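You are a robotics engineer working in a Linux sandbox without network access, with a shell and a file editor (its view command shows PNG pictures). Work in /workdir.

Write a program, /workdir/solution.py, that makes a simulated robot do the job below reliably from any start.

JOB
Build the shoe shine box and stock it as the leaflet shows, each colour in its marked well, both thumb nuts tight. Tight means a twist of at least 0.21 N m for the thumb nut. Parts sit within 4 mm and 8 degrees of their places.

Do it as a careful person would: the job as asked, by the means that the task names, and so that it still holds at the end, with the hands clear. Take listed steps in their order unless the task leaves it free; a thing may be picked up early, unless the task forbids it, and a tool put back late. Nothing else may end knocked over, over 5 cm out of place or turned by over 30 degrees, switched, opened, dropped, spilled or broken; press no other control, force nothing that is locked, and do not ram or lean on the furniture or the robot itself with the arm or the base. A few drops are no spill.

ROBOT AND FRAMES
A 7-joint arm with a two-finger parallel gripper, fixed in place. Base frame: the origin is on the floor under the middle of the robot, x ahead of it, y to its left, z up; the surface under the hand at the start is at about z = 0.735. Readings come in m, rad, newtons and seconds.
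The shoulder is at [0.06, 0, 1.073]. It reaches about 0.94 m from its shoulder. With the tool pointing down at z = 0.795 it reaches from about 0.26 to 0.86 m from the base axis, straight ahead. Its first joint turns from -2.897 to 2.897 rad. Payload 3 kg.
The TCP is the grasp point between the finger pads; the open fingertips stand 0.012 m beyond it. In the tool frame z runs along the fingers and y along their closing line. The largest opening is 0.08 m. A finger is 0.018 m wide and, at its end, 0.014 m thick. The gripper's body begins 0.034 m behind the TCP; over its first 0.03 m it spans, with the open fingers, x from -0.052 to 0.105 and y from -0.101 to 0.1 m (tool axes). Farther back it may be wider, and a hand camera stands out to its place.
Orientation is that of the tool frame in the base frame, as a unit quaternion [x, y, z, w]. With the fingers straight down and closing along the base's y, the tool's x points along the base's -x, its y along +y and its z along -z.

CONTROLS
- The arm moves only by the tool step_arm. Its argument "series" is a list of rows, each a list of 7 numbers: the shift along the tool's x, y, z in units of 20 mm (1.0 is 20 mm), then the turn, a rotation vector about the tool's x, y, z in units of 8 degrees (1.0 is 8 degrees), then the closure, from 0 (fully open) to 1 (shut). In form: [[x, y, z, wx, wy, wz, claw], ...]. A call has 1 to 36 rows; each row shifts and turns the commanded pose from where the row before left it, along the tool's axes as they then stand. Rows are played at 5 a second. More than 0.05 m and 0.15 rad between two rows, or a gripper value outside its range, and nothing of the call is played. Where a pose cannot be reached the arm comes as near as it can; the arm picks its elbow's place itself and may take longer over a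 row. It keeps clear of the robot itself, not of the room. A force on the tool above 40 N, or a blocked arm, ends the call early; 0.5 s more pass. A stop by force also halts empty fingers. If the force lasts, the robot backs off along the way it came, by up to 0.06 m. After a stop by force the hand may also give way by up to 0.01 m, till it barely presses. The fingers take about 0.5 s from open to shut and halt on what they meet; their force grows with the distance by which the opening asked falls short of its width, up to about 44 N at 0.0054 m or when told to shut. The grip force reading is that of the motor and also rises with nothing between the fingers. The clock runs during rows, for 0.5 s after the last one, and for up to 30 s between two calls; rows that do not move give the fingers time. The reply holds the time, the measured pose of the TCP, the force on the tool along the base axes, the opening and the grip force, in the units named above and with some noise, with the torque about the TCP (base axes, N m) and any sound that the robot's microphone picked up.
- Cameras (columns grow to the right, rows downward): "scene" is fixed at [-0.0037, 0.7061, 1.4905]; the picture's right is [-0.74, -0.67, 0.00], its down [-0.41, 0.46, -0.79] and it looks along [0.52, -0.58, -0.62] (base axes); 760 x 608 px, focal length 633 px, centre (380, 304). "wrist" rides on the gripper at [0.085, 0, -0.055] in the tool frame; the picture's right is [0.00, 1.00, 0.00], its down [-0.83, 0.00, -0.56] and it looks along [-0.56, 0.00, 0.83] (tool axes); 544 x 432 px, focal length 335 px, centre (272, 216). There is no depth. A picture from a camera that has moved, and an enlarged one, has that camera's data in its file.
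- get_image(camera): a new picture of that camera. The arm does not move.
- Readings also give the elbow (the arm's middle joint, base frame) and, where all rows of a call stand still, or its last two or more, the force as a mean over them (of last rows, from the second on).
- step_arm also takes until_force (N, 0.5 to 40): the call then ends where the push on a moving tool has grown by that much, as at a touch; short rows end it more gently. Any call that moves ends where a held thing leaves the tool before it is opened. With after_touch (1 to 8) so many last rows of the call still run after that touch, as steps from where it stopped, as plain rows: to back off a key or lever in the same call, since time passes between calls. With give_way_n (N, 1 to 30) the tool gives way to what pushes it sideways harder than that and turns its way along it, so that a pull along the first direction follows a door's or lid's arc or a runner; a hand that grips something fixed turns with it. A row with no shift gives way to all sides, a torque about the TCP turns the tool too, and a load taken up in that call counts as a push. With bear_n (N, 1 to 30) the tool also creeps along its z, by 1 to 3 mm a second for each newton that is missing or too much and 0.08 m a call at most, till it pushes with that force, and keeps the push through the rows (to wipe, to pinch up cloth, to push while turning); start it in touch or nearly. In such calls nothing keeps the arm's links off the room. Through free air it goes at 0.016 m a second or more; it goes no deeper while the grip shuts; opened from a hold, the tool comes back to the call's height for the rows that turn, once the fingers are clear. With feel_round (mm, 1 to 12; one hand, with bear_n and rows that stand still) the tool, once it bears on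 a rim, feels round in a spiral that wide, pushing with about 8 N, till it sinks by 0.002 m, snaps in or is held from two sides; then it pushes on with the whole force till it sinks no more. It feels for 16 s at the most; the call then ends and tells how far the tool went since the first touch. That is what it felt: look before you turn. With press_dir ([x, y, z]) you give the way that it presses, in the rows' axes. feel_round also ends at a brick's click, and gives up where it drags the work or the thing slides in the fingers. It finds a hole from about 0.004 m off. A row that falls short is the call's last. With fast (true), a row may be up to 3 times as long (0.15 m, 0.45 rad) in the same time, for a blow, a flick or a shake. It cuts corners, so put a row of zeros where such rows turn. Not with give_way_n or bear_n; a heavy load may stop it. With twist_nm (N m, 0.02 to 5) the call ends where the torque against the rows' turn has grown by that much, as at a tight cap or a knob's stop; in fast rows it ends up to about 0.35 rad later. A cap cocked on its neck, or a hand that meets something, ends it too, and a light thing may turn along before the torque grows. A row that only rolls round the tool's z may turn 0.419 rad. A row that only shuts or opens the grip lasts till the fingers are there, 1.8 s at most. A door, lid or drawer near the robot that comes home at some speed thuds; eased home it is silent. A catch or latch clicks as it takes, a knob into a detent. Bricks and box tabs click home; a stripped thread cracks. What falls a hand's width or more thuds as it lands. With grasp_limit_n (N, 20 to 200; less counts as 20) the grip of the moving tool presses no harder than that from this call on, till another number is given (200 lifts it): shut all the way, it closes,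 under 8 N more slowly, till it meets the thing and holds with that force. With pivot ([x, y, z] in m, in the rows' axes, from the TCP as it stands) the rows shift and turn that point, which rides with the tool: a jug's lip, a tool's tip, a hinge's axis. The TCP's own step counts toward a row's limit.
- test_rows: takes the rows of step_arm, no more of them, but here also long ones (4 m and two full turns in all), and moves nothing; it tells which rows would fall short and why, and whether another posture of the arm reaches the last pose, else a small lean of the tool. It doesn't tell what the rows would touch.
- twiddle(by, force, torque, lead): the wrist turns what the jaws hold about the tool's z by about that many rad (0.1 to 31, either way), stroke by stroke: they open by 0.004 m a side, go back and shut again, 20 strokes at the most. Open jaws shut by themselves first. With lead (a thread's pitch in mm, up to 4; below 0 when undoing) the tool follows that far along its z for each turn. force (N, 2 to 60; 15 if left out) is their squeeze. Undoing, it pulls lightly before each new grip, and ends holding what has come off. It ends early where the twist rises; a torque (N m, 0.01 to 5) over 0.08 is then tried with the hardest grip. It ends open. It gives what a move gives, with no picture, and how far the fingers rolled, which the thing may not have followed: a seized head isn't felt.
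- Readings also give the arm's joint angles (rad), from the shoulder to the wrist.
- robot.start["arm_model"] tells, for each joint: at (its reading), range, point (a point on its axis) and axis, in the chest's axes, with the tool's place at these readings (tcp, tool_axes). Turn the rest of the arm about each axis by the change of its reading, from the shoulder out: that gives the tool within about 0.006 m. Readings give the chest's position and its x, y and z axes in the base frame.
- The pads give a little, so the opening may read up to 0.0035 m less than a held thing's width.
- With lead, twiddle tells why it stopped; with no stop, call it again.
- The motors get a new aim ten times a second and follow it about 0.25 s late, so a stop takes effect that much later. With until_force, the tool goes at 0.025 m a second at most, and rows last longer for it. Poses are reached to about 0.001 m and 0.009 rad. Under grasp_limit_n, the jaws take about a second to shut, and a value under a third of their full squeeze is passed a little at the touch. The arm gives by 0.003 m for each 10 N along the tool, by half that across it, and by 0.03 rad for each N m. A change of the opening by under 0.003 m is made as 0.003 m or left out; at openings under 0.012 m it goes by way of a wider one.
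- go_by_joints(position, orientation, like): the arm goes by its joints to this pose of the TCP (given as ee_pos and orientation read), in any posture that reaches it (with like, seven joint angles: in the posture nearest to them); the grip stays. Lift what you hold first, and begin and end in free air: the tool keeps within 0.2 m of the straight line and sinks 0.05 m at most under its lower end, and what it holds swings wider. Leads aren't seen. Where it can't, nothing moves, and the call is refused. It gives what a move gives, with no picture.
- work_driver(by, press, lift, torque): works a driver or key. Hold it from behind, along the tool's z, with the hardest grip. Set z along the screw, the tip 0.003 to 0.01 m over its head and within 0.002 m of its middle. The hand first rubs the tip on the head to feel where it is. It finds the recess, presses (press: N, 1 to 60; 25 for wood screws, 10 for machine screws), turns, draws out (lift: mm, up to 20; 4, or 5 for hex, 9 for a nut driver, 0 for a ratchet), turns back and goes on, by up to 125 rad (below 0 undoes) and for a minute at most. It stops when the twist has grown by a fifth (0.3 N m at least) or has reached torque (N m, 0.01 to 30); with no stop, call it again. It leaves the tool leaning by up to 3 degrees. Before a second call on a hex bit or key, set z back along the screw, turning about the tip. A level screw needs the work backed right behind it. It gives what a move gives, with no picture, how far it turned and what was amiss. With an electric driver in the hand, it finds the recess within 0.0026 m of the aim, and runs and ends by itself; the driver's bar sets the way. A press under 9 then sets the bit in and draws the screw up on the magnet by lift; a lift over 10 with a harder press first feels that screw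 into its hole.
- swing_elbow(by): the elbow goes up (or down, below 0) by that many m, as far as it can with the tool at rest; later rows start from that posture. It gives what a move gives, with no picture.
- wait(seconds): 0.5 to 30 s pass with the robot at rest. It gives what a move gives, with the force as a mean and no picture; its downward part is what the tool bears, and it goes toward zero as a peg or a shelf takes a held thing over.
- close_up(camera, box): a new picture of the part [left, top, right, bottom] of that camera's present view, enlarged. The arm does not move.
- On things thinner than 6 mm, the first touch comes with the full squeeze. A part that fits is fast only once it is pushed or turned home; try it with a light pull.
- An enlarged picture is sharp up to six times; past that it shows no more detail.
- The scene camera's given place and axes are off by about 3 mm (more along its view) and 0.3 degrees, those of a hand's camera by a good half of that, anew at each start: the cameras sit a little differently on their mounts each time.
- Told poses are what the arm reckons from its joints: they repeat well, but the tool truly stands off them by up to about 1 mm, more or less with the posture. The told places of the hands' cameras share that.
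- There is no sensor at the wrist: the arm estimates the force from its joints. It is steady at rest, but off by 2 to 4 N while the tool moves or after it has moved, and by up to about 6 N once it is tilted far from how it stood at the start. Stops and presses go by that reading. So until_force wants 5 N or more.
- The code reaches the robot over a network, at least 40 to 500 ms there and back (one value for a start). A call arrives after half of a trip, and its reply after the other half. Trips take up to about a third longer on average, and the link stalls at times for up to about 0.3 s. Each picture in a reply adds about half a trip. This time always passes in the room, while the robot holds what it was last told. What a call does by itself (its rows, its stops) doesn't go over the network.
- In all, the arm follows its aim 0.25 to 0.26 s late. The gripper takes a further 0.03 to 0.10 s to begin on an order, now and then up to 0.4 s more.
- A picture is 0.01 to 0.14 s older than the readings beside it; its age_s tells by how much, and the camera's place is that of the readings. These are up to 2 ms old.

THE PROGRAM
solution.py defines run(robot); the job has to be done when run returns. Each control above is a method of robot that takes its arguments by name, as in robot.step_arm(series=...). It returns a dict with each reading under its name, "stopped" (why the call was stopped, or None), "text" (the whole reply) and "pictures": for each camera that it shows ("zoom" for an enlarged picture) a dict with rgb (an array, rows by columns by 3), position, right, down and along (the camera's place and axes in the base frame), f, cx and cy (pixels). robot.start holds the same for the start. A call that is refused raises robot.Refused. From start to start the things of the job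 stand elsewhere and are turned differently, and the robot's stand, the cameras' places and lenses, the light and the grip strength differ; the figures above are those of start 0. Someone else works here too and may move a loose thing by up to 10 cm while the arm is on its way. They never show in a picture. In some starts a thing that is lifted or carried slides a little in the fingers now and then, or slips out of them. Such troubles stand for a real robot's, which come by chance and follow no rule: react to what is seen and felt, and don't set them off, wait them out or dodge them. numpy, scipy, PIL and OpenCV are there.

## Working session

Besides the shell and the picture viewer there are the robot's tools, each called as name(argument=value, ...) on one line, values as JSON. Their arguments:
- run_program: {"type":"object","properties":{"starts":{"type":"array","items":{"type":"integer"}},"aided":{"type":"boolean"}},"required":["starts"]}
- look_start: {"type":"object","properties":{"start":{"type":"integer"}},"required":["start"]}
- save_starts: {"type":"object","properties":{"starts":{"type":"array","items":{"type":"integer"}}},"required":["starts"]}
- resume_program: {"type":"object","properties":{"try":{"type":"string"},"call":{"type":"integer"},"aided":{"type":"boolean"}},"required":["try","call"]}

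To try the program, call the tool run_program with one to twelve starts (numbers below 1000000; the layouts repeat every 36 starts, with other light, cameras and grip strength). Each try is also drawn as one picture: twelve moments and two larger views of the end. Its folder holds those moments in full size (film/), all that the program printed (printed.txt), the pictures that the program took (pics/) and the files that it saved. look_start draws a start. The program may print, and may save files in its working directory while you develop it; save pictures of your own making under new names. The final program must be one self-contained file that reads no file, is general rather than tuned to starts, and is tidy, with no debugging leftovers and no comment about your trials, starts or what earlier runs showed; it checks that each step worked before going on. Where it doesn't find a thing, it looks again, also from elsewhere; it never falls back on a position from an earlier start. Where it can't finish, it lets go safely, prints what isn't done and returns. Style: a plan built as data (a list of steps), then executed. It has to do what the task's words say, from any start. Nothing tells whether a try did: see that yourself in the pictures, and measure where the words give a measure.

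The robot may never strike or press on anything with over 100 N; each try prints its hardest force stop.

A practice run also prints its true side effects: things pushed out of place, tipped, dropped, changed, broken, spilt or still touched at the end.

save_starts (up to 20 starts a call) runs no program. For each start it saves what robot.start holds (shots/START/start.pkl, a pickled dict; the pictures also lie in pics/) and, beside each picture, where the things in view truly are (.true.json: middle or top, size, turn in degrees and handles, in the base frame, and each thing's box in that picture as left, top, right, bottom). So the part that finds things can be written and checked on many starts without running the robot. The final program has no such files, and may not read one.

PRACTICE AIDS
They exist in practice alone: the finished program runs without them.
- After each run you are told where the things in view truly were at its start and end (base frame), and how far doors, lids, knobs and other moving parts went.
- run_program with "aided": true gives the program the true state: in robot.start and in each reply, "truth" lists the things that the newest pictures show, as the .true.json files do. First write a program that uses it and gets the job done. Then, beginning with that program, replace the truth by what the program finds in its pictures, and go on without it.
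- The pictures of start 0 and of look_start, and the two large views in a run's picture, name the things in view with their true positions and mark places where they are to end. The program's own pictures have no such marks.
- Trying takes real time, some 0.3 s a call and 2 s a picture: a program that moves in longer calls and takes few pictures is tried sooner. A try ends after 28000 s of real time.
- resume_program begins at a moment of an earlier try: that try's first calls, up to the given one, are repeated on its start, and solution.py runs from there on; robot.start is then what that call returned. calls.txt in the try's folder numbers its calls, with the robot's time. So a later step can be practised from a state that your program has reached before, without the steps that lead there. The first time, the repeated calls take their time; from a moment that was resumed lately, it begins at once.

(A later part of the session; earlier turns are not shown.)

```bash
cd /workdir; cat src/h_scene.py
```

```text
# ---------------------------------------------------------------------------------------------- keeping track

# Places to look at, as (x, y) in the base's frame, swing from the line of the arm and slant, in degrees.
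RACK_SIGHTS = [(-0.37, 0, 0, 30), (-0.37, 0, 40, 12), (-0.37, 0, -55, 15)]
STOCK_SIGHTS = [(0.3, 0, -45, 30), (0.33, 0.12, 0, 25), (0.33, -0.1, 0, 5), (0.35, 0, 45, 25), (0.2, 0.1, 20, 10)]
BASE_SIGHTS = [(0, 0, 90, 30), (0, 0, 0, 5), (0, 0, 0, 45), (0, 0, -90, 30)]
REVIEW_SIGHTS = [(0, 0, 60, 15), (0, 0, -60, 15)]
SURE = 0.45
PILE = 0.155


class Scene:
    """What is known of the table and of the hand's load, and the moves through free air to learn more."""

    def __init__(self, arm, things):
        self.arm, self.things = arm, things
        self.fixtures, self.marks = {}, {}
        self.held, self.in_hand, self.grips = None, None, None
        self.floor = TABLE + 0.27
        self.first_picture = arm.robot.start["pictures"]["wrist"]
        self.lens = self.told_lens = inverse(arm.tool) @ camera_pose(self.first_picture)

    @property
    def base(self):
        return self.fixtures[BASE]

    @property
    def load(self):
        return self.arm.tool @ self.in_hand

    def standing(self, *without):
        return [thing for thing in self.things if thing.pose is not None and thing is not self.held and thing not in without]

    def loose(self, *without):
        return [thing for thing in self.standing(*without) if thing.step is None]

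    def solids(self, *without):
        return [(shape, T) for shape, T in self.fixtures.items() if shape not in without] + [t.solid for t in self.standing(*without)]

    def blockers(self, *without):
        """What may hide things from the camera, the hand's load included."""
        load = [(self.held.kind.shape, self.load)] if self.held and self.held not in without else []
        return [(shape, T) for shape, T in self.solids(*without) if shape not in (RACK, TRAY, LEAFLET)] + load

    def spheres(self):
        load = np.zeros((0, 3)) if self.held is None else carry(self.in_hand, self.held.kind.shape.skin[::3])
        return np.concatenate([hand_points(self.arm.gap), np.column_stack([load, np.zeros(len(load))])])

    def lying_on(self, shape, T, *without):
        """The loose things that the shape would meet if it were lifted from the pose T."""
        lifted = shifted(T, np.outer(np.arange(0.01, 0.1, 0.008), Z))
        return [thing for thing in self.loose(*without) if clearance(lifted, part_points(shape), [thing.solid], 0).min() < -3 * MM]

    def on_tray(self, thing):
        """Poses on the emptiest spots of the tray, upright or lying, with their costs."""
        shape, shoulder = thing.kind.shape, self.arm.chain.shoulder
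        spots = carry(self.fixtures[TRAY], box(np.linspace(-90, 90, 7), (-125, -100, -75, -50, -25, 105, 125), (8,)) * MM)
        room = clearance(pose(spots), np.array([[0, 0, 0.03, 0]]), self.solids(thing, TRAY), 0, 0.12)
        costs = 25 * (0.12 - room) + 6 * np.abs(np.linalg.norm((spots - shoulder)[:, :2], axis=1) - 0.55)
        costs += 2.0 * (np.linalg.norm(spots - thing.centre, axis=1) < 0.05) + 3 * (not thing.kind.round)
        yaws = spin(heading(self.fixtures[TRAY][:3, 0]) + around(8))
        attitudes = [(pose(), 0), *[(T @ spin(np.pi / 2, Y), 4) for T in yaws]] if thing.kind.round else [(T, 0) for T in yaws]
        for spot in leaders(spots[:, None], -costs, 0.07, 3):
            for T, cost in attitudes:
                yield shifted(T, spots[spot] - place(T, shape.middle) * (1, 1, 0) - carry(T, shape.corners)[:, 2].min() * Z), costs[spot] + cost

    def resting_places(self, thing):
        """The free poses, on the tray or in the rack, in which the thing may be set aside, and their costs."""
        shape = thing.kind.shape
        places = list(self.on_tray(thing)) if TRAY in self.fixtures else []
        if RACK in self.fixtures:
            places += [(T, 0) for T in in_rack(shape, self.fixtures[RACK])] + [(T, 4) for T in on_end_in_rack(shape, self.fixtures[RACK])]
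        others = self.solids(thing, RACK)
        free = [(T, cost) for T, cost in places if clearance(shifted(T, 4 * MM * Z), part_points(shape), others, 0) > 3 * MM]
        if not free:
            raise Trouble(f"there is no room to set the {thing} aside")
        return (np.array(part) for part in zip(*free))

    def resting_goals(self, thing, then=None):
        """The resting places as goals; if other goals are to follow, those from which one move leads there, or None."""
        kind, (poses, costs) = thing.kind, self.resting_places(thing)
        if then:
            costs = costs + onward(self.arm.chain, kind, poses, then, self.solids(thing))
        useful, spins = np.isfinite(costs), spin(around(8 if kind.round else 1))
        if not useful.any():
            return None
        costs = np.repeat(costs[useful] - costs.min(), len(spins))
        return Goals((poses[useful, None] @ spins).reshape(-1, 4, 4), costs, (0,), [*kind.grips, *kind.spare_grips])

    def stages(self, thing, goals):
        """The goals, then the resting places that are one, two and three moves short of them."""
        for _ in range(4):
            yield goals
            goals = self.resting_goals(thing, goals)
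            if goals is None:
                return

    # Moving

    def rise(self):
        """Lifts the hand till it and its load pass over everything."""
        way = Z if self.held else way_up(self.arm.aim)
        lift = rise(self.arm.aim, self.spheres(), 0) / way[2]
        if lift > 3 * MM:
            self.check(self.arm.move(shifted(self.arm.aim, lift * way)))

    def travel(self, q):
        for stop in route(self.arm.chain, self.arm.q, q, self.spheres(), self.solids(), self.floor):
            self.check(self.arm.jump(stop))

    def lose(self, thing, near):
        thing.pose, thing.near, thing.step = None, near, None

    def miss(self, thing):
        """Notes that the thing is not where it was taken to be."""
        thing.misses.append(thing.centre)
        self.lose(thing, thing.centre if thing.near is None else thing.near)

    def check(self, stopped=None):
        """Raises if the load has gone or a move was stopped."""
        if self.held and self.arm.gap < self.grips.width - 5.5 * MM:
            thing, self.held = self.held, None
            ends = np.array([place(T @ self.in_hand, thing.kind.shape.middle) for T in (self.arm.before, self.arm.tool)])
            self.lose(thing, ends.mean(0))
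            thing.guesses = [T for T in thing.guesses if np.abs(place(T, thing.kind.shape.middle) - ends)[:, :2].max() < 0.03]
            raise Trouble(f"the {thing} has left the fingers")
        if stopped:
            raise Trouble(f"the arm was stopped: {stopped}")

    # Looking

    def picture(self, points=None):
        """A view from where the hand stands, enlarged on the points if there are any."""
        arm, box = self.arm, None
        if points is not None:
            size = np.array(self.first_picture["rgb"].shape[1::-1])
            pixels = np.clip(View(self.first_picture, arm.tool, arm.gap, self.lens).project(points), 0, size)
            share = np.clip((np.ptp(pixels, axis=0) / size).max(), 0.2, 1)
            corner = np.clip((pixels.min(0) + pixels.max(0) - share * size) / 2, 0, (1 - share) * size)
            box = [int(v) for v in (*corner, *(corner + share * size))] if share < 0.85 else None
        reply = arm.robot.close_up(camera="wrist", box=box) if box else arm.robot.get_image(camera="wrist")
        picture = reply["pictures"]["zoom" if box else "wrist"]
        arm.retrim((camera_pose(picture) @ inverse(self.told_lens))[:3, :3])
        return View(picture, arm.tool, arm.gap, self.lens)

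    def gaze(self, target, swing, slant, distance, points=None):
        """The view of a target from about this swing, slant (degrees) and distance, in a list; none if out of reach."""
        chain = self.arm.chain
        farther, share, more = grid((0, 0.05, 0.12), (1, 0.7, 0.4), (0, 10, -10, 20, 30))
        axes = tool_axes(heading(target - chain.shoulder) + share * swing * DEG, (slant + more) * DEG)
        tools = pose(target, axes @ turn(np.pi / 2 * Z)) @ pose(np.outer(-distance - farther, Z)) @ inverse(self.lens)
        q, room = chain.postures(tools)
        free = (room > 0.08) & (clearance(tools, self.spheres(), self.solids(), self.floor, 0.03) > 0.02)
        free &= arm_clearance(chain, q, self.solids()) > 0.025
        if not free.any():
            return []
        self.travel(q[np.where(free, 20 * farther + 3 * (1 - share) + np.abs(more) / 15, np.inf).argmin()])
        self.arm.pause()
        return [self.picture(points)]

    def tour(self, sights, distance=0.42):
        return [view for x, y, *angles in sights for view in self.gaze(place(self.base, (x, y, 0.025)), *angles, distance)]

    def find_flat(self, shape, survey, **search):
        """The best fit of a shape that lies level, either way round."""
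        poses = [T @ spin(angle) for T in survey.by_outline(shape, **search) for angle in (0, np.pi)]
        return max((fit(shape, T, survey.views, [8, 8, 0, 0, 0, 3], reaches=(8, 5, 3)) for T in poses), key=lambda f: f.quality)

    def find_base(self):
        """Sweeps the table ever more widely till the base shows, and returns the views."""
        shoulder, views = self.arm.chain.shoulder, []
        ahead = heading(self.arm.tool[:3, 3] - shoulder)
        for swings in ((0, -40, 40), (20, -20), (65, -65), (90, -90)):
            for swing in swings:
                views += self.gaze(np.append((shoulder + 0.58 * level(ahead + swing * DEG))[:2], TABLE), 0, 20, 0.58)
            found = self.find_flat(BASE, Survey(views), count=3)
            if found.quality > SURE:
                self.fixtures[BASE] = found.pose
                return views
        raise Trouble("the base is nowhere to be seen")

    def find_leaflet(self, views):
        """The leaflet stands in the way behind the base; the hand keeps high unless it is found."""
        attitudes = turn(np.outer(heading(self.base[:3, 0]) + np.linspace(-0.6, 0.6, 9), Z))
        spots = carry(self.base, box(np.linspace(-0.3, 0.3, 11), np.linspace(0.12, 0.42, 6), (0.05,)))
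        poses, _ = Survey(views, 0).by_paint(Look(LEAFLET_FOOT, attitudes, (0, 0, 1)), "white", spots, 5)
        found = max((fit(LEAFLET, T, views, [8, 8, 0, 0, 0, 3], reaches=(8, 5, 3)) for T in poses), key=lambda f: f.quality)
        if found.quality > SURE:
            self.fixtures[LEAFLET], self.floor = found.pose, HIGH - 0.03

    def read_marks(self, steps, views):
        """Notes for each of the steps, all of one kind, the paint that its well is marked with."""
        paints = [thing.paint for thing in self.things if thing.kind is steps[0].kind]
        shown = np.zeros((len(steps), len(paints)))
        for view in views:
            maps = paint_maps(view)[1]
            for row, step in enumerate(steps):
                points = carry(self.base, step.mark)
                pixels = view.project(points[view.shows(points, self.blockers(BASE))])[None]
                shown[row] += [sample(maps[paint], pixels).sum() if pixels.size else 0 for paint in paints]
        for row, column in zip(*linear_sum_assignment(shown / (shown.sum(1, keepdims=True) + 500), maximize=True)):
            self.marks[steps[row]] = paints[column]

    def hints(self, kind):
        """The poses in which the rack or a well would hold a part of this kind."""
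        wells = [step.seat(self) for step in self.marks if step.kind is kind]
        return [*wells, *(in_rack(kind.shape, self.fixtures[RACK]) if RACK in self.fixtures else ())]

    def identify(self, survey, things):
        identify(survey, [t for t in things if t.pose is None], self.solids(RACK, TRAY), self.hints)

    def explore(self, plan):
        """Finds the base, learns how the camera sits, and finds everything else."""
        self.check(self.arm.move(shifted(self.arm.aim, max(TABLE + 0.41 - self.arm.aim[2, 3], 0) * Z)))
        sweep = self.find_base()
        rack, stock = self.tour(RACK_SIGHTS), self.tour(STOCK_SIGHTS)
        self.find_leaflet(sweep + stock[-1:] + rack[:1])
        near = self.tour(BASE_SIGHTS, 0.3)
        found, mount = calibrate(self.base, sweep + rack + stock + near, [])
        self.fixtures[BASE], self.lens = found.pose, self.lens @ mount
        rack, stock = Survey(rack), Survey(stock)
        tray = self.find_flat(TRAY, stock, avoid=[self.base], count=3)
        rest = self.find_flat(REST, rack, heights=[0.018], avoid=[self.base])
        if tray.quality > SURE:
            self.fixtures[TRAY] = tray.pose
        if rest.quality > SURE:
            self.fixtures[RACK] = next(t for t in self.things if t.kind is RESTS).pose = rest.pose
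        for survey, is_round in ((rack, False), (stock, True)):
            self.identify(survey, [t for t in self.things if t.kind.round == is_round])
        for kind in dict.fromkeys(step.kind for step in plan if step.mark is not None):
            self.read_marks([step for step in plan if step.kind is kind], near)

    def search(self, thing):
        """Looks round where the thing was last, then all over the table, and yields whenever it has a pose to try."""
        if thing.pose is not None:
            yield
        while thing.guesses:
            thing.pose = thing.guesses.pop()
            yield
        places = [] if thing.near is None else [np.append(thing.near[:2], TABLE + 0.02)]
        places += list(carry(self.base, box((0.3, 0.5, 0, -0.36), (0.12, -0.12), (0.02,))))
        for target in sorted(places, key=lambda p: np.linalg.norm(p - places[0])):
            views = [view for angles in ((-60, 22), (0, 12), (60, 22)) for view in self.gaze(target, *angles, 0.4)]
            for survey in [Survey(views, PILE)] * 2 if views else ():
                self.identify(survey, self.things)
                if thing.pose is None:
                    break
                yield

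    # Measuring

    def refit(self, thing, views, millimetres=3, degrees=5):
        return fit(thing.kind.shape, thing.pose, views, thing.kind.leeway(millimetres, degrees), self.blockers(thing), (4, 2.5, 1.5, 1.5))

    def locate(self, thing, views):
        """The best fit near the thing's pose. The nearest one stands unless one round it is better."""
        kind, blockers, found = thing.kind, self.blockers(thing), self.refit(thing, views)
        starts = kind.neighbours(thing.pose)
        if kind.panel and len(views) > 1:
            covers, _ = Survey(views, PILE).by_cover(kind.plate, thing.paint, thing.centre[None], 4, blockers)
            starts += [U for T in covers for U in kind.lookalikes(T)]
        for _ in range(3):
            other = best_fit(kind.shape, starts, views, kind.leeway(4, 6), blockers)
            other = fit(kind.shape, other.pose, views, kind.leeway(1, 1), blockers, (1.5,))
            if other.weight < found.weight + (0.01 if kind.panel else 0.025):
                break
            found, starts = other, kind.neighbours(other.pose)
        return found

    def surroundings(self, thing, margin):
        shape = thing.kind.shape
        return carry(thing.pose, box(*np.transpose([shape.low - margin, shape.high + margin])))

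    def inspect(self, thing):
        """Measures a thing from two sides, or three if it isn't upright, and searches for it if it has gone."""
        for _ in self.search(thing):
            sights = [(-50, 25), (50, 25)] if thing.pose[2, 2] > 0.99 else [(-55, 22), (0, 45), (55, 22)]
            distance, points = 0.3 if thing.kind.round else 0.36, self.surroundings(thing, 0.04)
            views = [view for angles in sights for view in self.gaze(thing.centre, *angles, distance, points)]
            found = self.locate(thing, views) if views else None
            others = [t.solid for t in self.standing(thing)]
            if found and found.quality > thing.kind.sure and overlap(thing.kind.shape, found.pose, others) < 0.2:
                thing.pose, thing.guesses = found.pose, []
                if angle_between(thing.pose[:3, 2], Z) < 3 * DEG:
                    thing.pose = pose(thing.pose[:3, 3], tip_onto(thing.pose[:3, 2], Z) @ thing.pose[:3, :3])
                    thing.pose = self.refit(thing, views, 1, 0).pose
                return views
            self.miss(thing)
        raise Trouble(f"the {thing} is nowhere to be seen")

    def set_base(self, T):
        """What is in the base goes along with it."""
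        change = T @ inverse(self.base)
        self.fixtures[BASE] = T
        for thing in self.things:
            if thing.step:
                thing.pose = change @ thing.pose

    def refit_base(self, views):
        """Measures the base anew, and finds it again if it has been moved; returns whether enough of it showed."""
        found = fit(BASE, self.base, views, [2, 2, 2, 0.1, 0.1, 0.5], self.blockers(BASE), (3, 2, 1.2))
        if found.count <= 60:
            return False
        farther = fit(BASE, self.base, views, [5, 5, 1, 0.1, 0.1, 2], self.blockers(BASE), (8, 5, 3, 2, 1.2))
        found = farther if farther.quality > found.quality + 0.03 else found
        if found.quality < SURE:
            self.rise()
            views = self.tour(BASE_SIGHTS)
            poses = [T @ spin(np.pi * (T[:3, 0] @ self.base[:3, 0] < 0)) for T in Survey(views).by_outline(BASE, count=8)]
            for T in poses:
                self.set_base(T)
                again = fit(BASE, T, views, [8, 8, 0, 0, 0, 3], self.blockers(BASE), (8, 5, 3))
                found = max(found, again, key=lambda f: f.quality)
            self.set_base(found.pose)
            raise Trouble("the base was not where it had been")
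        self.set_base(found.pose)
        return True

    def refit_load(self, views):
        """Measures how the held thing sits in the fingers, taking it to have slid or swung only if that fits clearly better."""
        kind, tool = self.held.kind, self.arm.tool
        up = unit(Z - tool[:3, 1] * tool[2, 1])
        pinch = pose(place(tool, 4 * MM * Z), np.column_stack([np.cross(tool[:3, 1], up), tool[:3, 1], up]))
        centre = inverse(self.load) @ pinch
        steady, loose = ([2, 0.7, 0.05, 0.3, 0.2, 0], [3, 0.7, 4, 0.3, 5, 0]) if kind.round else (
            [0.05, 0.7, 0.05, 0, 0.03, 0.1], [0.25, 0.7, 4, 0, 5, 0.1])
        found, starts = fit(kind.shape, self.load, views, steady, (), (3, 2, 1.5, 1), centre), [self.load]
        if found.quality < kind.sure + 0.2:
            sink, swing = grid(np.array([0, 4, 8, 13]) * MM, np.array([0, 5, -5, 11, -11, 19, -19, 30, -30]) * DEG)
            starts = pinch @ pose(np.outer(-sink, Z)) @ spin(swing, Y) @ inverse(centre)
        slid = best_fit(kind.shape, starts, views, loose, (), centre)
        if slid.quality > found.quality + 0.05:
            found = slid
        self.in_hand = inverse(tool) @ found.pose
        return found
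```

```bash
cd /workdir; cat src/i_work.py
```

```text
# ---------------------------------------------------------------------------------------------- handling

ATTEMPTS = 8
PITCH = 1.25 * MM
THREAD = 7.7 * MM
TWIST = 0.5
NUT_FLATS = 25 * MM, 27.9 * MM


class Worker:
    """Takes things, puts them in their seats and checks that they are there."""

    def __init__(self, scene):
        self.scene, self.arm = scene, scene.arm
        self.done, self.jams, self.troubled = set(), 0, False

    # Taking

    def approach(self, tool, spheres):
        """Goes to where the hand can come down to the tool pose in a straight line."""
        way = Z if self.scene.held else way_up(tool)
        q, room = self.arm.chain.postures(tool[None])
        q, reached = self.arm.chain.solve(shifted(tool, rise(tool, spheres, 0.15 + 0.09 * tool[2, 2]) / way[2] * way)[None], q)
        if room[0] < 0 or not reached[0]:
            raise Trouble("the place is out of reach")
        self.scene.travel(q[0])
        self.arm.pause()

    def take(self, thing, move, views):
        """Grips the thing, checking on the way down that it is still there, and lifts it a little."""
        scene, arm, kind = self.scene, self.arm, thing.kind
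        thing.pose = move.tool @ inverse(move.hold)
        arm.grip(move.gap)
        self.approach(move.tool, hand_points(move.gap))
        for height in (0.035, 0):
            views = [*views, scene.picture(scene.surroundings(thing, 0.012))]
            found = scene.refit(thing, views[-1:], 2, 1.5)
            if found.quality < kind.sure - 0.08:
                raise Trouble(f"the {thing} is not where it was")
            thing.pose = scene.refit(thing, views, 1.5, 0.3 if kind.round else 1).pose
            tool = pose((thing.pose @ move.hold)[:3, 3], (move.tool if kind.round else thing.pose @ move.hold)[:3, :3])
            if height:
                scene.check(arm.move(shifted(tool, height * way_up(tool)), rest=2))
            else:
                scene.check(arm.move(tool, stride=0.004, rest=1, until_force=9))
        arm.grip(0, rows=3)
        if not -5 * MM < arm.gap - move.grips.width < 2 * MM:
            scene.miss(thing)
            raise Trouble(f"the fingers closed to {arm.gap / MM:.0f} mm on the {thing}")
        scene.held, scene.in_hand, scene.grips = thing, inverse(move.hold), move.grips
        thing.guesses, thing.near, thing.step, self.jams = [thing.pose], None, None, 0
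        scene.check(arm.move(shifted(arm.aim, 0.03 * Z), stride=0.005, until_force=20))
        arm.pause()

    def push(self, thing):
        """Slides a thing that the fingers can't straddle to where they can."""
        scene, arm = self.scene, self.arm
        push = plan_push(arm.chain, thing, scene.resting_goals(thing), scene.solids(thing))
        if push is None:
            raise Trouble(f"there is no way to take the {thing}")
        tool, shift = push
        arm.grip(0)
        self.approach(tool, hand_points(0))
        if scene.refit(thing, [scene.picture(scene.surroundings(thing, 0.012))], 2, 1.5).quality < thing.kind.sure - 0.08:
            raise Trouble(f"the {thing} is not where it was")
        scene.check(arm.move(shifted(tool, 0.035 * Z), rest=2))
        scene.check(arm.move(tool, stride=0.004, rest=1, until_force=9))
        arm.move(shifted(tool, shift), stride=0.003, until_force=10)
        thing.pose = shifted(thing.pose, (arm.tool[:3, 3] - tool[:3, 3] - 4 * MM * unit(shift)) * (1, 1, 0))
        scene.check(arm.move(shifted(arm.aim, 0.02 * Z - 2 * MM * unit(shift)), stride=0.005))
        scene.rise()
        arm.grip(0.06)

    def hindering(self, thing, goals):
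        """The loose things, or else the things of the stock, without which the thing could be moved."""
        scene = self.scene
        stock = [t for t in scene.standing(thing) if t.step and t.step.mark is not None]
        for others in (scene.loose(thing), scene.loose(thing) + stock):
            for stage in (goals, scene.resting_goals(thing)):
                move = plan_pick(self.arm.chain, thing, stage, scene.solids(thing, *others))
                if move:
                    way = np.concatenate([column(move.tool), column(move.end)])
                    return [t for t in others if clearance(way, hand_points(move.gap), [t.solid], 0).min() < 2 * MM]
        return []

    def advance(self, thing, views, stages, waiting=()):
        """Takes the thing for the first of the stages (goals) that is within one move, and returns that.

        If none is, it moves a thing that hinders, or pushes the thing itself.
        """
        scene, first = self.scene, next(stages)
        on_top = scene.lying_on(*thing.solid, thing)
        for goals in () if on_top else itertools.chain([first], stages):
            move = plan_pick(self.arm.chain, thing, goals, scene.solids(thing))
            if move:
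                self.take(thing, move, views)
                return goals
        others = [t for t in on_top or self.hindering(thing, first) if t not in waiting]
        if others:
            self.set_aside(others[0], (thing, *waiting))
        else:
            self.push(thing)
        return None

    def set_aside(self, thing, waiting=()):
        """Moves the thing to a free place, or else does something towards that."""
        views = self.scene.inspect(thing)
        if self.advance(thing, views, iter([self.scene.resting_goals(thing)]), waiting):
            self.set_down()

    def fetch(self, thing, step):
        """Takes the thing for its seat, unless it has dropped into that. What lies on the base is cleared away first."""
        scene = self.scene
        for _ in range(10):
            litter = [t for t in scene.loose(thing) if (np.abs(place(inverse(scene.base), t.centre)) < (0.16, 0.09, 1)).all()]
            litter += scene.lying_on(thing.kind.shape, step.seat(scene), thing)
            if litter:
                self.set_aside(litter[0])
                continue
            views, goals = scene.inspect(thing), step.goals(scene)
            if np.linalg.norm(thing.pose[:3, 3] - step.seat(scene)[:3, 3]) < 0.01 and self.sits(thing, step, views):
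                return
            stage = self.advance(thing, views, scene.stages(thing, goals))
            if stage is goals:
                return
            if stage:
                self.set_down(stage)
        raise Trouble(f"there is no way to take the {thing}")

    # Putting

    def hover(self, goals):
        """Brings the held thing over the goal that suits its hold best, choosing anew if it moves in the fingers.

        Returns which goal that is and the drop for it, or None.
        """
        scene, arm = self.scene, self.arm
        scene.refit_load([scene.picture()])
        for _ in range(3):
            hold = inverse(scene.in_hand)
            costs, tools, drops = placements(arm.chain, scene.grips.span, hold[None], goals.poses, scene.solids(), goals.drops)
            best = best_placement(goals.costs + costs[0], tools[0], scene.grips.span, scene.solids())
            if best is None:
                return None
            scene.held.guesses.append(goals.poses[best])
            scene.rise()
            self.approach(goals.poses[best] @ hold, scene.spheres())
            scene.refit_load([scene.picture()])
            distance, angle = gap_between(hold, inverse(scene.in_hand))
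            if distance < 4 * MM and angle < 3 * DEG:
                break
        return best, drops[0, best]

    def set_down(self, goals=None):
        """Sets the held thing down at one of the goals, or else in any resting place."""
        scene, arm, thing = self.scene, self.arm, self.scene.held
        choice = goals and self.hover(goals)
        if not choice:
            goals = scene.resting_goals(thing)
            choice = self.hover(goals)
        if not choice:
            raise Trouble(f"the {thing} can't be set down as it is held")
        goal = goals.poses[choice[0]]
        scene.check(arm.move(shifted(goal @ inverse(scene.in_hand), (0.012 if thing.kind.round else 0.018) * Z), rest=2))
        if thing.kind.round:
            arm.move(shifted(arm.aim, -0.014 * Z), stride=MM, rest=1, until_force=6)
            scene.check()
        else:
            self.lower(goal, 0.015, 0)
        self.release()

    def release(self):
        scene, arm = self.scene, self.arm
        thing, scene.held = scene.held, None
        thing.pose, thing.guesses = scene.load, []
        arm.grip(scene.grips.span + 2 * SLACK, rows=2)
        scene.check(arm.move(shifted(arm.aim, (0.115 + 0.09 * arm.aim[2, 2]) * way_up(arm.aim)), stride=0.006))
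        scene.rise()

    def settle(self, goal, ends):
        """Brings the ends (points of the tool's frame) to where the goal has them, sideways to a fraction of a millimetre.

        The joints stick and then slip, so the tool is jogged off and back till it comes to rest well enough.
        """
        arm, offsets = self.arm, []
        self.scene.check(arm.move(goal, stride=0.004, rest=1))
        for tries in range(12):
            misses = (carry(arm.tool, ends) - carry(goal, ends)) @ goal[:3, 1]
            if np.abs(misses).max() < (0.2 + 0.025 * tries) * MM:
                break
            offsets.append(step_between(arm.aim, arm.tool))
            aim = nudged(goal, -np.sum(offsets, 0) / (len(offsets) + 1))
            miss = step_between(goal, arm.tool)
            jog = np.array([0, 1.5 * MM, 0, 0, 0, 0.012]) * np.sign(miss) * (np.abs(miss) > (1, 0.1 * MM, 1, 1, 1, 0.0012))
            self.scene.check(arm.follow([nudged(aim, jog)] * 3 + [aim] * 2))

    def measure(self):
        """Measures the base and the held thing in one picture; returns whether enough of the base showed."""
        views = [self.scene.picture()]
        self.scene.refit_load(views)
        return self.scene.refit_base(views)

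    def height(self, seat):
        """How high the held thing's foot is over the seat."""
        return self.scene.load[2, 3] - seat[2, 3]

    def put(self, step):
        """Brings the held thing over its seat, aligns it by eye and lowers it in."""
        scene, arm, kind = self.scene, self.arm, step.kind
        choice = self.hover(step.goals(scene))
        if choice is None:
            self.set_down()
            raise Trouble("it could not be put in as it was held")
        which, drop = choice

        def over(height):
            return shifted(step.goals(scene).poses[which], height * Z) @ inverse(scene.in_hand)

        if not self.measure():
            above, middle = arm.aim, pose(place(scene.load, kind.shape.middle))
            scene.check(arm.move(middle @ spin(np.copysign(1.2, arm.q[6])) @ inverse(middle) @ above, rest=2))
            self.measure()
            scene.check(arm.move(above))
        scene.check(arm.move(over(kind.entry + 0.012), rest=3))
        self.measure()
        if kind.round:
            scene.check(arm.move(over(kind.entry + 3 * MM), stride=0.004, rest=1))
        else:
            self.settle(over(kind.entry + 3 * MM), carry(scene.in_hand, np.outer((-1, 1), kind.shape.high[0] * X)))
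        self.lower(step.seat(scene), kind.entry, drop)

    def stir(self, depth, radius):
        """Sinks slowly by depth while going round in widening circles, so that an edge that has caught slips into its seat."""
        rows = np.arange(1, 29)
        radii = radius * np.interp(rows, (0, 3, 18, 25, 28), (0, 0.25, 1, 1, 0))
        offsets = radii[:, None] * level(rows * np.pi / 3) - np.outer(np.interp(rows, (0, 6, 28), (0, 0.6, 1)) * depth, Z)
        self.arm.follow(shifted(self.arm.aim, offsets), until_force=25)
        self.scene.check()

    def lower(self, seat, entry, drop):
        """Lowers the held thing from over the entry of its seat till it is home, or within the drop of that."""
        scene, arm = self.scene, self.arm

        def down_to(height, stride, force):
            stopped = arm.move(shifted(arm.aim, (height - self.height(seat)) * Z), stride=stride, rest=1, until_force=force)
            scene.check()
            return stopped

        kind = scene.held.kind
        if kind.round:
            down_to(entry - 5 * MM, MM, 7)
        for radius in np.array([3, 4, 4] if kind.panel else [1.4, 2, 2.6]) * MM:
            if self.height(seat) > entry - 3.5 * MM:
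                self.stir(np.clip(self.height(seat) - entry, 0, 3 * MM) + (7 if kind.panel else 4) * MM, radius)
            stopped = down_to(drop + 5 * MM, 3 * MM, 10) if self.height(seat) > drop + 7 * MM else None
            stopped = stopped or down_to(drop - 0.5 * MM, 1.5 * MM, 8)
            if self.height(seat) < min(drop + 4 * MM, entry - 2.5 * MM):
                return
            self.stir(2 * MM, radius if kind.panel else 1.4 * MM)
        self.jams += 1
        raise Trouble(f"the {scene.held} stops {self.height(seat) / MM:.0f} mm over its seat")

    def sits(self, thing, step, views):
        """Whether the views show the thing in its seat."""
        found, seat, middle = self.scene.locate(thing, views), step.seat(self.scene), thing.kind.shape.middle
        off = np.linalg.norm(place(found.pose, middle) - place(seat, middle))
        if found.quality > thing.kind.sure and off < 3.2 * MM and angle_between(found.pose[:3, 2], Z) < 6 * DEG:
            thing.pose, thing.step = pose(seat[:3, 3], tip_onto(found.pose[:3, 2], Z) @ found.pose[:3, :3]), step
        return thing.step is step

    # Screwing

    def straddle(self, nut, axes):
        """Measures the nut on its stud from just above it, and lowers the open fingers round it."""
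        scene, arm = self.scene, self.arm
        arm.grip(NUTS.grips[0].width + 4 * SLACK)
        scene.check(arm.move(pose(place(nut.pose, 0.028 * Z), axes), rest=2))
        views = [scene.picture()]
        scene.refit_base(views)
        found = fit(NUT, nut.pose, views, [0.5, 0.5, 3, 0, 0, 0], reaches=(4, 2.5, 1.5, 1))
        if found.quality < NUTS.sure - 0.08:
            scene.lose(nut, nut.centre)
            raise Trouble("the nut is not on its stud")
        nut.pose = found.pose
        scene.check(arm.move(pose(place(nut.pose, 0.018 * Z), axes), stride=0.003, rest=1, until_force=9))

    def withstands(self):
        """Turns the nut on with the hardest grip; returns whether it stays behind, so that its corners force the fingers apart.

        That takes a twist of about half a newton metre.
        """
        arm = self.arm
        arm.grip(0, rows=3)
        least = arm.gap
        for _ in range(22):
            self.scene.check(arm.follow([arm.aim @ spin(0.06)]))
            least = min(least, arm.gap)
            if NUT_FLATS[0] < least < NUT_FLATS[1] and arm.gap > least + 0.45 * MM:
                return True
        return False

    # The actions of the plan

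    def look_round(self, step):
        self.scene.explore(PLAN)

    def fit_in(self, step):
        scene = self.scene
        things = [t for t in scene.things if (t.kind, t.paint, t.step) == (step.kind, scene.marks.get(step, t.paint), None)]
        if scene.held and (scene.held not in things or self.jams > 1):
            self.set_down()
        if scene.held is None:
            for lost in [t for t in scene.things if t.pose is None and t.near is not None]:
                scene.inspect(lost)
            seat = step.seat(scene)[:3, 3]
            self.fetch(min(things, key=lambda t: np.inf if t.pose is None else np.linalg.norm(t.centre - seat)), step)
        thing = scene.held
        if thing is None:
            return
        self.put(step)
        self.release()
        self.arm.pause()
        views = [scene.picture()]
        scene.refit_base(views)
        if not (self.sits(thing, step, views) or self.sits(thing, step, scene.inspect(thing))):
            raise Trouble(f"the {thing} does not sit right")

    def tighten(self, step):
        """Runs the nut down, centring the hand on it every two turns, till it is seen on the foot rest and withstands a hard twist."""
        scene, arm = self.scene, self.arm
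        nut = min((t for t in scene.things if t.kind is NUTS and t.step), key=lambda t: np.linalg.norm(t.centre - step.seat(scene)[:3, 3]))
        tools = nut.pose @ pose(0.019 * Z, tool_axes(around(12)))
        arm.grip(NUTS.grips[0].width + 4 * SLACK)
        costs = stances(arm.chain, tools, arm.gap, scene.solids(nut), 0.06)
        costs += stances(arm.chain, tools @ spin(1.3), arm.gap, scene.solids(nut), 0.06)
        self.approach(tools[costs.argmin()], hand_points(arm.gap))
        axes, stopped = tip_onto(arm.aim[:3, 2], -Z) @ arm.aim[:3, :3], None
        for _ in range(14):
            self.straddle(nut, axes)
            slack = nut.pose[2, 3] - step.seat(scene)[2, 3]
            stiff = (stopped or slack < MM) and self.withstands()
            if stiff and slack < 2.2 * MM:
                arm.grip(NUTS.grips[0].width + 4 * SLACK, rows=2)
                return scene.rise()
            by = -3.0 if stiff else float(np.clip(2 * np.pi * slack / PITCH + 2, 3, 12.5))
            stopped = arm.call("twiddle", by=by, force=40 if stiff else 15, torque=TWIST, lead=np.sign(by) * PITCH / MM)
            arm.aim = arm.tool
            nut.pose = shifted(nut.pose, -np.clip(arm.reply["fingers rolled"] / (2 * np.pi) * PITCH, -MM, max(slack, 0)) * Z)
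        raise Trouble("the nut does not come tight")

    def review(self, step):
        """Looks whether all that has been put in still sits; what doesn't is sought, and its step is to be done again."""
        scene = self.scene
        views = scene.tour(REVIEW_SIGHTS, 0.3)
        scene.refit_base(views)
        for thing in [t for t in scene.things if t.step]:
            found = scene.refit(thing, views, 1, 1.5)
            if found.count > 60 and found.quality < thing.kind.sure - 0.08:
                its_step, thing.step = thing.step, None
                self.sits(thing, its_step, scene.inspect(thing))

    def withdraw(self, step):
        self.scene.rise()
        self.scene.gaze(place(self.scene.base, 0.08 * Z), 0, 35, 0.45)

    # Carrying out

    def back_off(self):
        """Frees the hand after trouble; a thing that it holds stays in it."""
        if self.scene.held is None:
            self.arm.grip(min(self.arm.gap + 0.014, OPEN), rows=2)
        self.scene.rise()
        if self.scene.held is None:
            self.arm.grip(0.06)
        self.arm.pause()

    def let_go(self):
        """Sets down what is held, in its resting place or else straight below, and takes the hand clear."""
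        def lower_and_release():
            self.arm.move(shifted(self.arm.aim, (TABLE - self.arm.aim[2, 3]) * Z), stride=0.005, until_force=6)
            self.release()

        for action in (self.back_off, self.set_down, lower_and_release):
            try:
                if self.scene.held or action == self.back_off:
                    action()
            except Trouble as trouble:
                print(f"letting go: {trouble}")

    def undone(self, plan):
        """A step that has put a thing in its seat counts only while that thing is there."""
        seated = [thing.step for thing in self.scene.things]
        return [step for step in plan if step not in (seated if step.action is Worker.fit_in else self.done)]

    def attempt(self, step):
        try:
            if self.troubled:
                self.back_off()
            step.action(self, step)
            self.done.add(step)
            self.troubled = False
        except Trouble as trouble:
            print(f"{step.name}: {trouble}")
            self.troubled = True

    def carry_out(self, plan):
        """Always goes on with the first step that isn't done."""
        tries = Counter()
        while (left := self.undone(plan)) and tries[left[0]] < ATTEMPTS:
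            tries[left[0]] += 1
            self.attempt(left[0])
        if left:
            self.let_go()
            print("Not done: " + "; ".join(step.name for step in left))
        else:
            print("The box is built and stocked, and both nuts are tight.")
```

```bash
cd /workdir; cat dev/harness.py dev/lib.py dev/tr.sh dev/see.py; cat /tmp/d9.py; ls runs | tail -30; du -sh runs; df -h /workdir | tail -1
```

```text
import pickle, io, time, traceback, builtins
np.set_printoptions(precision=2, suppress=True, linewidth=170)
_log = None
def log(*a, **k):
    global _log
    if _log is None: _log = open('log.txt', 'w', buffering=1)
    builtins.print(*a, **k, file=_log)
def print(*a):
    log('!! #%d' % Proxy.me.n, *[str(x)[:260] for x in a])
def say(*a):
    log(*a); builtins.print(*a)
class Proxy:
    def __init__(s, robot, n): s.r, s.n, s.Refused, s.start, s.known, s.inhand, s.scene, s.step = robot, n, robot.Refused, robot.start, [], None, None, 0; Proxy.me = s
    def watch(s, r):
        sc = s.scene
        if 'ee_pos' in r: s.T = pose(r['ee_pos'], Rotation.from_quat(r['orientation']).as_matrix())
        truth = [dict(dict(tilt=0, yaw=0), **t) for t in r.get('truth') or []]
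        if not truth or not hasattr(s, 'T'): return
        for name in {t['name'] for t in truth}:
            new = [t for t in truth if t['name'] == name]; old = [t for t in s.known if t['name'] == name]
            while len(old) < (2 if name in ('thumb nut', 'red side panel', 'green end panel') else 1):
                old.append(dict(name=name, centre=None)); s.known.append(old[-1])
            C = np.array([[0.06 if o['centre'] is None else np.linalg.norm(np.subtract(t['centre'], o['centre'])) for o in old] for t in new])
            for i, j in zip(*linear_sum_assignment(np.sqrt(C))):
                t, o = new[i], old[j]
                mine = sc and sc.held and sc.held.kind.name.split()[-1] in name and np.linalg.norm(place(s.T @ sc.in_hand, sc.held.kind.shape.middle) - t['centre']) < 0.04
                if mine:
                    c = place(inverse(s.T), t['centre']) / MM
                    if s.inhand is None or np.linalg.norm(c - s.inhand) > 1.8:
                        log('   T #%d held %s in tool %s, believed %s tilt %s' % (s.n, name, c.round(1), (place(sc.in_hand, sc.held.kind.shape.middle) / MM).round(1), t['tilt'])); s.inhand = c
                elif o['centre'] is not None and (C[i, j] > 0.004 or abs(t['tilt'] - o['tilt']) > 6):
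                    log('   T #%d %s moved %s -> %s tilt %s -> %s yaw %s -> %s (tcp %s)' % (s.n, name, o['centre'], t['centre'], o['tilt'], t['tilt'], o['yaw'], t['yaw'], s.T[:3, 3].round(2)))
                elif o['centre'] is not None: continue
                o.update(t)
        if not (sc and sc.held): s.inhand = None
    def __getattr__(s, name):
        def f(**k):
            s.n += 1
            if s.n > CAP: log('!! CAP'); raise SystemExit
            r = getattr(s.r, name)(**k)
            s.last = r
            extra = [l[:110] for l in r['text'].split('\n') if l.split(':')[0] not in ('time_s','ee_pos','orientation','ft_force','mean force','moment','finger_gap','grip_force','joint angles','elbow','chest position','chest axes', "joints allow a turn about the tool's z of", 'strokes')]
            if extra and 'ft_force' in r: log('   #%d %s: %s' % (s.n, name, ' / '.join(extra)), r['ft_force'], r['moment'])
            s.watch(r)
            return r
        return f
for _i, _s in enumerate(PLAN): globals()['STEP%d' % _i] = _s
del _s
def _globals(): return {id(v): k for k, v in globals().items() if isinstance(v, (type, Shape, Kind, Step)) and (not isinstance(v, type) or v.__module__ == __name__)}
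def save(obj, name):
    G = _globals()
    class P(pickle.Pickler):
        def persistent_id(s, o): return 'robot' if isinstance(o, Proxy) else G.get(id(o))
    with open(name, 'wb') as f: P(f).dump(obj)
def restore(name, robot):
    class U(pickle.Unpickler):
        def persistent_load(s, k): return robot if k == 'robot' else globals()[k]
    return U(open(name, 'rb')).load()
def show(D): return '[%s | %s]' % (' '.join('%.1f' % v for v in D[:3, 3] / MM), ' '.join('%.2f' % v for v in turn_vector(D[:3, :3]) / DEG))
def wrap(cls, name, after, first=None):
    old = getattr(cls, name)
    def new(self, *a, **k):
        before = (self.fixtures.get(BASE), self.in_hand) if cls is Scene else None
        if first: first(self, *a, **k)
        r = old(self, *a, **k)
        if after: after(self, before, r, *a, **k)
        return r
    setattr(cls, name, new)
def N(): return Proxy.me.n
def overlay(scene, view, items, tag):
    im = view.rgb.copy()
    for shape, T, bl in items:
        p = carry(T, shape.edges(place(inverse(T), view.eye))[0]); p = p[view.shows(p, bl)]
        for u in view.project(p): cv2.circle(im, (int(u[0] * 16), int(u[1] * 16)), 10, (0, 255, 0), -1, cv2.LINE_AA, 4)
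    cv2.imwrite('v%04d_%s.jpg' % (view.n, tag), im[..., ::-1], [cv2.IMWRITE_JPEG_QUALITY, 85])
def _pic(s, b, v, *a):
    v.n = N()
    meta = View.__new__(View); meta.__dict__.update(v.__dict__); meta.rgb = None; meta.blurs = {}
    save((meta, s.fixtures, s.things, s.held, s.in_hand, Proxy.me.last.get('truth')), 'p%04d.pkl' % v.n)
wrap(Scene, 'picture', _pic)
def _refit(s, b, f, thing, views, *a, **k):
    log('   #%d refit %s q%.2f n%d %s tilt %.0f' % (N(), thing, f.quality, f.count, show(inverse(thing.pose) @ f.pose), angle_between(f.pose[:3, 2], Z) / DEG))
    for v in views[-2:]: overlay(s, v, [(thing.kind.shape, f.pose, s.blockers(thing))], 'r')
wrap(Scene, 'refit', _refit)
wrap(Scene, 'refit_base', lambda s, b, f, views: log('   #%d base %s q%.2f %s' % (N(), f, fit(BASE, s.base, views, [0] * 6, s.blockers(BASE), (1.2,)).quality, show(inverse(b[0]) @ s.base))))
def _load(s, b, f, views, *a):
    log('   #%d load q%.2f n%d %s' % (N(), f.quality, f.count, show(inverse(b[1]) @ s.in_hand)))
    overlay(s, views[0], [(s.held.kind.shape, f.pose, []), (BASE, s.base, s.blockers(BASE))], 'l')
wrap(Scene, 'refit_load', _load)
def listing(s): return '; '.join('%s %s' % (t, None if t.pose is None else '%s t%.0f' % ((place(inverse(s.base), t.centre) / MM).round().astype(int), angle_between(t.pose[:3, 2], Z) / DEG)) for t in s.things if not t.step)
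wrap(Scene, 'explore', lambda s, *a: log('explored: cpu %.0f' % time.process_time(), 'fixtures', len(s.fixtures), 'mount', show(inverse(s.told_lens) @ s.lens), list(s.marks.values()), '\n   ', listing(s)))
_identify = identify
def identify(survey, wanted, *a):
    _identify(survey, wanted, *a)
    log('   #%d identify' % N(), ['%s %s' % (t, None if t.pose is None else '%s t%.0f' % (t.centre, angle_between(t.pose[:3, 2], Z) / DEG)) for t in wanted] if len(wanted) < 4 else '')
def _locate(s, b, f, thing, views):
    log('   #%d locate %s q%.2f n%d %s tilt %.0f' % (N(), thing, f.quality, f.count, show(inverse(thing.pose) @ f.pose), angle_between(f.pose[:3, 2], Z) / DEG))
    for v in views[-2:]: overlay(s, v, [(thing.kind.shape, f.pose, s.blockers(thing))], 'r')
wrap(Scene, 'locate', _locate)
wrap(Scene, 'lose', None, lambda s, t, near: log('!! #%d lost %s near %s' % (N(), t, near)))
wrap(Worker, 'settle', lambda s, b, r, goal, *a: log('   #%d settled %s' % (N(), show(inverse(goal) @ s.arm.tool))))
wrap(Worker, 'stir', lambda s, b, r, *a: log('   #%d stirred %s force %s' % (N(), show(inverse(s.scene.base) @ s.scene.load), s.arm.force)))
wrap(Worker, 'take', lambda s, *a: log('   #%d gap %.1f' % (N(), s.arm.gap / MM)),
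     lambda s, t, move, *a: log('!  #%d take %s cost %.1f gap %.0f hold %s tool z %s' % (N(), t, move.cost, move.gap / MM, show(move.hold @ spin(np.pi, Y)), move.tool[:3, 2])))
wrap(Worker, 'release', None, lambda s: log('   #%d release at %s force %s' % (N(), show(inverse(s.scene.base) @ s.scene.load), s.arm.force)))
wrap(Worker, 'set_aside', None, lambda s, t, *a: log('!! #%d set aside %s' % (N(), t)))
wrap(Worker, 'push', None, lambda s, t: (save(s, 's%04d.pkl' % N()), log('!! #%d push %s' % (N(), t))))
wrap(Worker, 'set_down', None, lambda s, *a: log('!! #%d set down %s' % (N(), s.scene.held)))
wrap(Worker, 'advance', None, lambda s, t, *a: (save(s, 'a%04d.pkl' % N()), log('   #%d advance %s at %s cpu %.0f' % (N(), t, show(inverse(s.scene.base) @ t.pose), time.process_time()))))
wrap(Worker, 'withstands', lambda s, b, r: log('   #%d withstands %s gap %.1f' % (N(), r, s.arm.gap / MM)))
wrap(Worker, 'straddle', lambda s, b, r, nut, *a: log('   #%d nut at %s' % (N(), show(inverse(s.scene.base) @ nut.pose))))
_travel = Scene.travel
def travel(s, q):
    P = Proxy.me
    if s.held and P.step in DROP:
        DROP.remove(P.step); arm = s.arm
        rng = np.random.default_rng(int(abs(arm.q[0]) * 1e5))
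        stops = [arm.q, *route(arm.chain, arm.q, q, s.spheres(), s.solids(), s.floor)]
        way = arm.chain.forward(np.concatenate([np.linspace(a, b, 6)[1:] for a, b in zip(stops, stops[1:])]))[0]
        way = [T for a, b in zip([arm.aim, *way], way) for T in steps_between(a, b, 0.035)]
        k = rng.integers(0, len(way)); way = (way + [way[-1]] * 4)[:k + 5]
        arm.follow(way[:max(0, k - 6)]); rows = []
        for i in range(max(0, k - 6), len(way)):
            step = inverse(arm.aim) @ way[i]; arm.aim = way[i]
            rows.append([*(step[:3, 3] / 0.02).tolist(), *(turn_vector(step[:3, :3]) / (8 * DEG)).tolist(), 1.0 if i < k else max(0, 1 - (s.grips.width + 0.008) / OPEN)])
        arm.call('step_arm', series=rows); arm.grip(0, rows=3)
        log('!! #%d FORCED DROP of %s at %s' % (N(), s.held, (place(inverse(s.base), way[k][:3, 3]) / MM).round()))
    _travel(s, q)
Scene.travel = travel
def _attempt(s, step):
    if PLAN.index(step) >= LAST: raise SystemExit
    save(s, 's%04d.pkl' % N())
    if Proxy.me.start.get('truth') is not None and PLAN.index(step): s.arm.robot.get_image(camera='scene')
    Proxy.me.step = PLAN.index(step)
    log('STEP %d %s %s call %d cpu %.0f' % (PLAN.index(step), s.scene.marks.get(step, ''), step.name, N(), time.process_time()))
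wrap(Worker, 'attempt', None, _attempt)
def run(robot):
    robot = Proxy(robot, 0)
    if RESUME:
        worker = restore(RESUME, robot); robot.n = int(RESUME[-8:-4])
    else:
        worker = Worker(Scene(Arm(robot), [Thing(k, p) for k, ps in STOCK.items() for p in ps]))
    robot.scene = worker.scene
    plan = [s for i, s in enumerate(PLAN) if i == 0 or (i >= FIRST and i not in SKIP)]
    try: worker.carry_out(plan)
    except SystemExit: pass
    except Exception: log(traceback.format_exc()); builtins.print('CRASH')
    save(worker, 's%04d.pkl' % N())
    say('left', [PLAN.index(s) for s in worker.undone(plan) if PLAN.index(s) < LAST], 'calls', N(), 'cpu %.0f' % time.process_time())
import sys,pickle,glob,time,os
sys.path.insert(0,'/workdir/dev')
from viz import *
for _f in sorted(glob.glob('/workdir/src/[a-y]_*.py')): exec(compile(open(_f).read(),_f,'exec'))
np.set_printoptions(precision=3,suppress=True,linewidth=170)
def logs():
    return {int(f.split('start')[1].split('/')[0]):f for f in sorted(glob.glob('/workdir/runs/01[0-3]*/log.pkl'))}
def load(k):
    L=pickle.load(open(logs()[k],'rb')); V=[]
    for p in L:
        v=View(p,p['T'],p['gap'],inverse(p['T'])@camera_pose(p)); v.tag=p['tag']; V.append(v)
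    truth=[]
    for p in L:
        for t in p['truth'] or []:
            if not any(t['name']==u['name'] and np.allclose(t['centre'],u['centre'],atol=.004) for u in truth): truth.append(t)
    return V,truth
def draw(view,things,blockers=(),scale=1):
    im=cv2.resize(view.rgb,None,fx=scale,fy=scale,interpolation=cv2.INTER_CUBIC)
    for shape,T in things:
        p=carry(T,shape.edges(place(inverse(T),view.eye))[0]); p=p[view.shows(p,blockers)]
        for u in (view.project(p)+.5)*scale-.5: cv2.circle(im,(int(u[0]*16),int(u[1]*16)),12,(0,255,0),-1,cv2.LINE_AA,4)
    return im
def ortho_img(view,T,xs,ys,z=0):
    P=np.stack(np.broadcast_arrays(xs[None,:],ys[:,None],z),-1)
    px=view.project(carry(T,P.reshape(-1,3)).reshape(P.shape))
    return sample(view.rgb,px)*view.frames(px)[...,None].astype(np.uint8)
def calibrated(k):
    V,truth=load(k)
    b=[t for t in truth if t['name']=='shine box base'][0]
    B=flat(*b['centre'][:2],b['yaw']*DEG)
    C=[v for v in V if v.tag[-1]!='z']
    f,m=calibrate(B,C,[])
    for v in V:
        if v not in C: v.pose=v.pose@m
    return V,truth,f,m
def crop(v,c,things=(),r=0.055,n=200):
    u=v.project(c); h=r*v.f/np.linalg.norm(c-v.eye); s=n/(2*h)
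    im=cv2.warpAffine(v.rgb,np.array([[s,0,n/2-s*u[0]],[0,s,n/2-s*u[1]]]),(n,n),flags=cv2.INTER_CUBIC)
    for S,T in things:
        p=carry(T,S.edges(place(inverse(T),v.eye))[0])
        for w in (v.project(p)-u)*s+n/2: cv2.circle(im,(int(w[0]*16),int(w[1]*16)),8,(0,255,0),-1,cv2.LINE_AA,4)
    return im
for _i, _s in enumerate(PLAN): globals()['STEP%d' % _i] = _s
def state(path):
    class U(pickle.Unpickler):
        def persistent_load(s,k): return None if k=='robot' else globals()[k]
    return U(open(path,'rb')).load()
def show(D): return '[%s | %s]' % (' '.join('%.1f' % v for v in D[:3, 3] / MM), ' '.join('%.2f' % v for v in turn_vector(D[:3, :3]) / DEG))
def rundir(r): return glob.glob('/workdir/runs/'+r.replace('_','_start'))[0]
def pic(r,n):
    d=rundir(r); v,fx,things,held,in_hand,truth=state(f'{d}/p{n:04d}.pkl')
    fs=sorted((f for f in glob.glob(f'{d}/pics/*.png') if 'scene' not in f and '/000_' not in f),key=lambda f:int(os.path.basename(f).split('_')[0]))
    ps=pics(r); v.rgb=cv2.imread(fs[len(fs)-len(ps)+ps.index(n)])[...,::-1].copy(); v.blurs={}
    v.fx,v.things,v.held,v.in_hand,v.truth=fx,things,held,in_hand,truth
    return v
def pics(r): return sorted(int(f[-8:-4]) for f in glob.glob(rundir(r)+'/p*.pkl'))
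def worker(r,n):
    ns=[int(f[-8:-4]) for f in glob.glob(rundir(r)+'/s*.pkl')]; n=max(m for m in ns if m<=n)
    return state(f'{rundir(r)}/s{n:04d}.pkl')
# tr.sh RUN [max lines] : troubles of each start
for d in /workdir/runs/$1_start*; do echo "== ${d##*start} $(tail -1 $d/log.txt | cut -c1-60)"; grep '^!\|Error' $d/log.txt | cut -c4-${3:-130} | head -${2:-8}; done
import sys,glob; sys.path.insert(0,'/workdir/dev')
from viz import *
# see.py RUN n1 n2 ... [cols=3] [scale=1]
a=sys.argv[1:]; o=dict(x.split('=') for x in a if '=' in x); a=[x for x in a if '=' not in x]
ims=[];lb=[];run=None
for x in a:
    if '_' in x: run=glob.glob('/workdir/runs/'+x.replace('_','_start'))[0]; continue
    f=sorted(glob.glob(f'{run}/v{int(x):04d}_*.jpg'))
    if f: ims.append(cv2.imread(f[-1])[...,::-1]); lb.append(x)
    else: print('no',x)
sheet(ims,int(o.get('cols',3)),scale=float(o.get('scale',1)),labels=lb)
import sys; sys.path.insert(0,'/tmp')
from d7 import *
P={**pickle.load(open('/tmp/poses0.pkl','rb')),**pickle.load(open('/tmp/poses1.pkl','rb'))}
PLAN[12].seat = at(8, 0, 14, 90)
D=data()
def case(i):
    e=D[i]; k=e['kind']; v=state(f"{rundir(e['run'])}/p{e['first'][0]:04d}.pkl"); v[0].fx,v[0].things=v[1],v[2]; w,sc=scene_for(e,v[0])
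    t=[t for t in sc.things if t.kind is k and t.paint==e['paint'] and t.pose is None and t.near is not None][-1]; t.pose=P[i]
    return w,sc,t,[s for s in PLAN if s.kind is k][0]
if __name__=='__main__':
  for i in sorted(P):
    if (i%2!=int(sys.argv[1])) or (len(sys.argv)>2 and str(i) not in sys.argv[2:]): continue
    w,sc,t,step=case(i); t0=time.time(); res='NONE'
    if t.kind.round and t.pose[2,2]>.99: continue
    for n,goals in enumerate(sc.stages(t,step.goals(sc))):
        m=plan_pick(w.arm.chain,t,goals,sc.solids(t))
        if m: res='stage %d cost %.1f w%.0f'%(n,m.cost,m.grips.width/MM); break
    else:
        if plan_pick(w.arm.chain,t,sc.resting_goals(t),sc.solids(t)): res='only rest'
        elif plan_push(w.arm.chain,t,sc.resting_goals(t),sc.solids(t)): res='push'
    print(i,t.kind.name[:4],(place(inverse(sc.base),t.centre)/MM).round(),'xyz up',t.pose[2,:3].round(2),res,'t %.0f'%(time.time()-t0),flush=True)
027_start3
027_start50
027_start61
027_start7
028_start3
029_start3
030_start10
030_start13
030_start15
030_start3
031_start36
031_start38
031_start41
031_start43
031_start44
031_start45
031_start52
031_start53
032_start22
032_start23
032_start26
032_start27
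032_start28
032_start30
032_start31
032_start32
032_start34
032_start35
032_start37
032_start55
5.7G	runs
/dev/vda        252G  7.2G   75G   9% /
```

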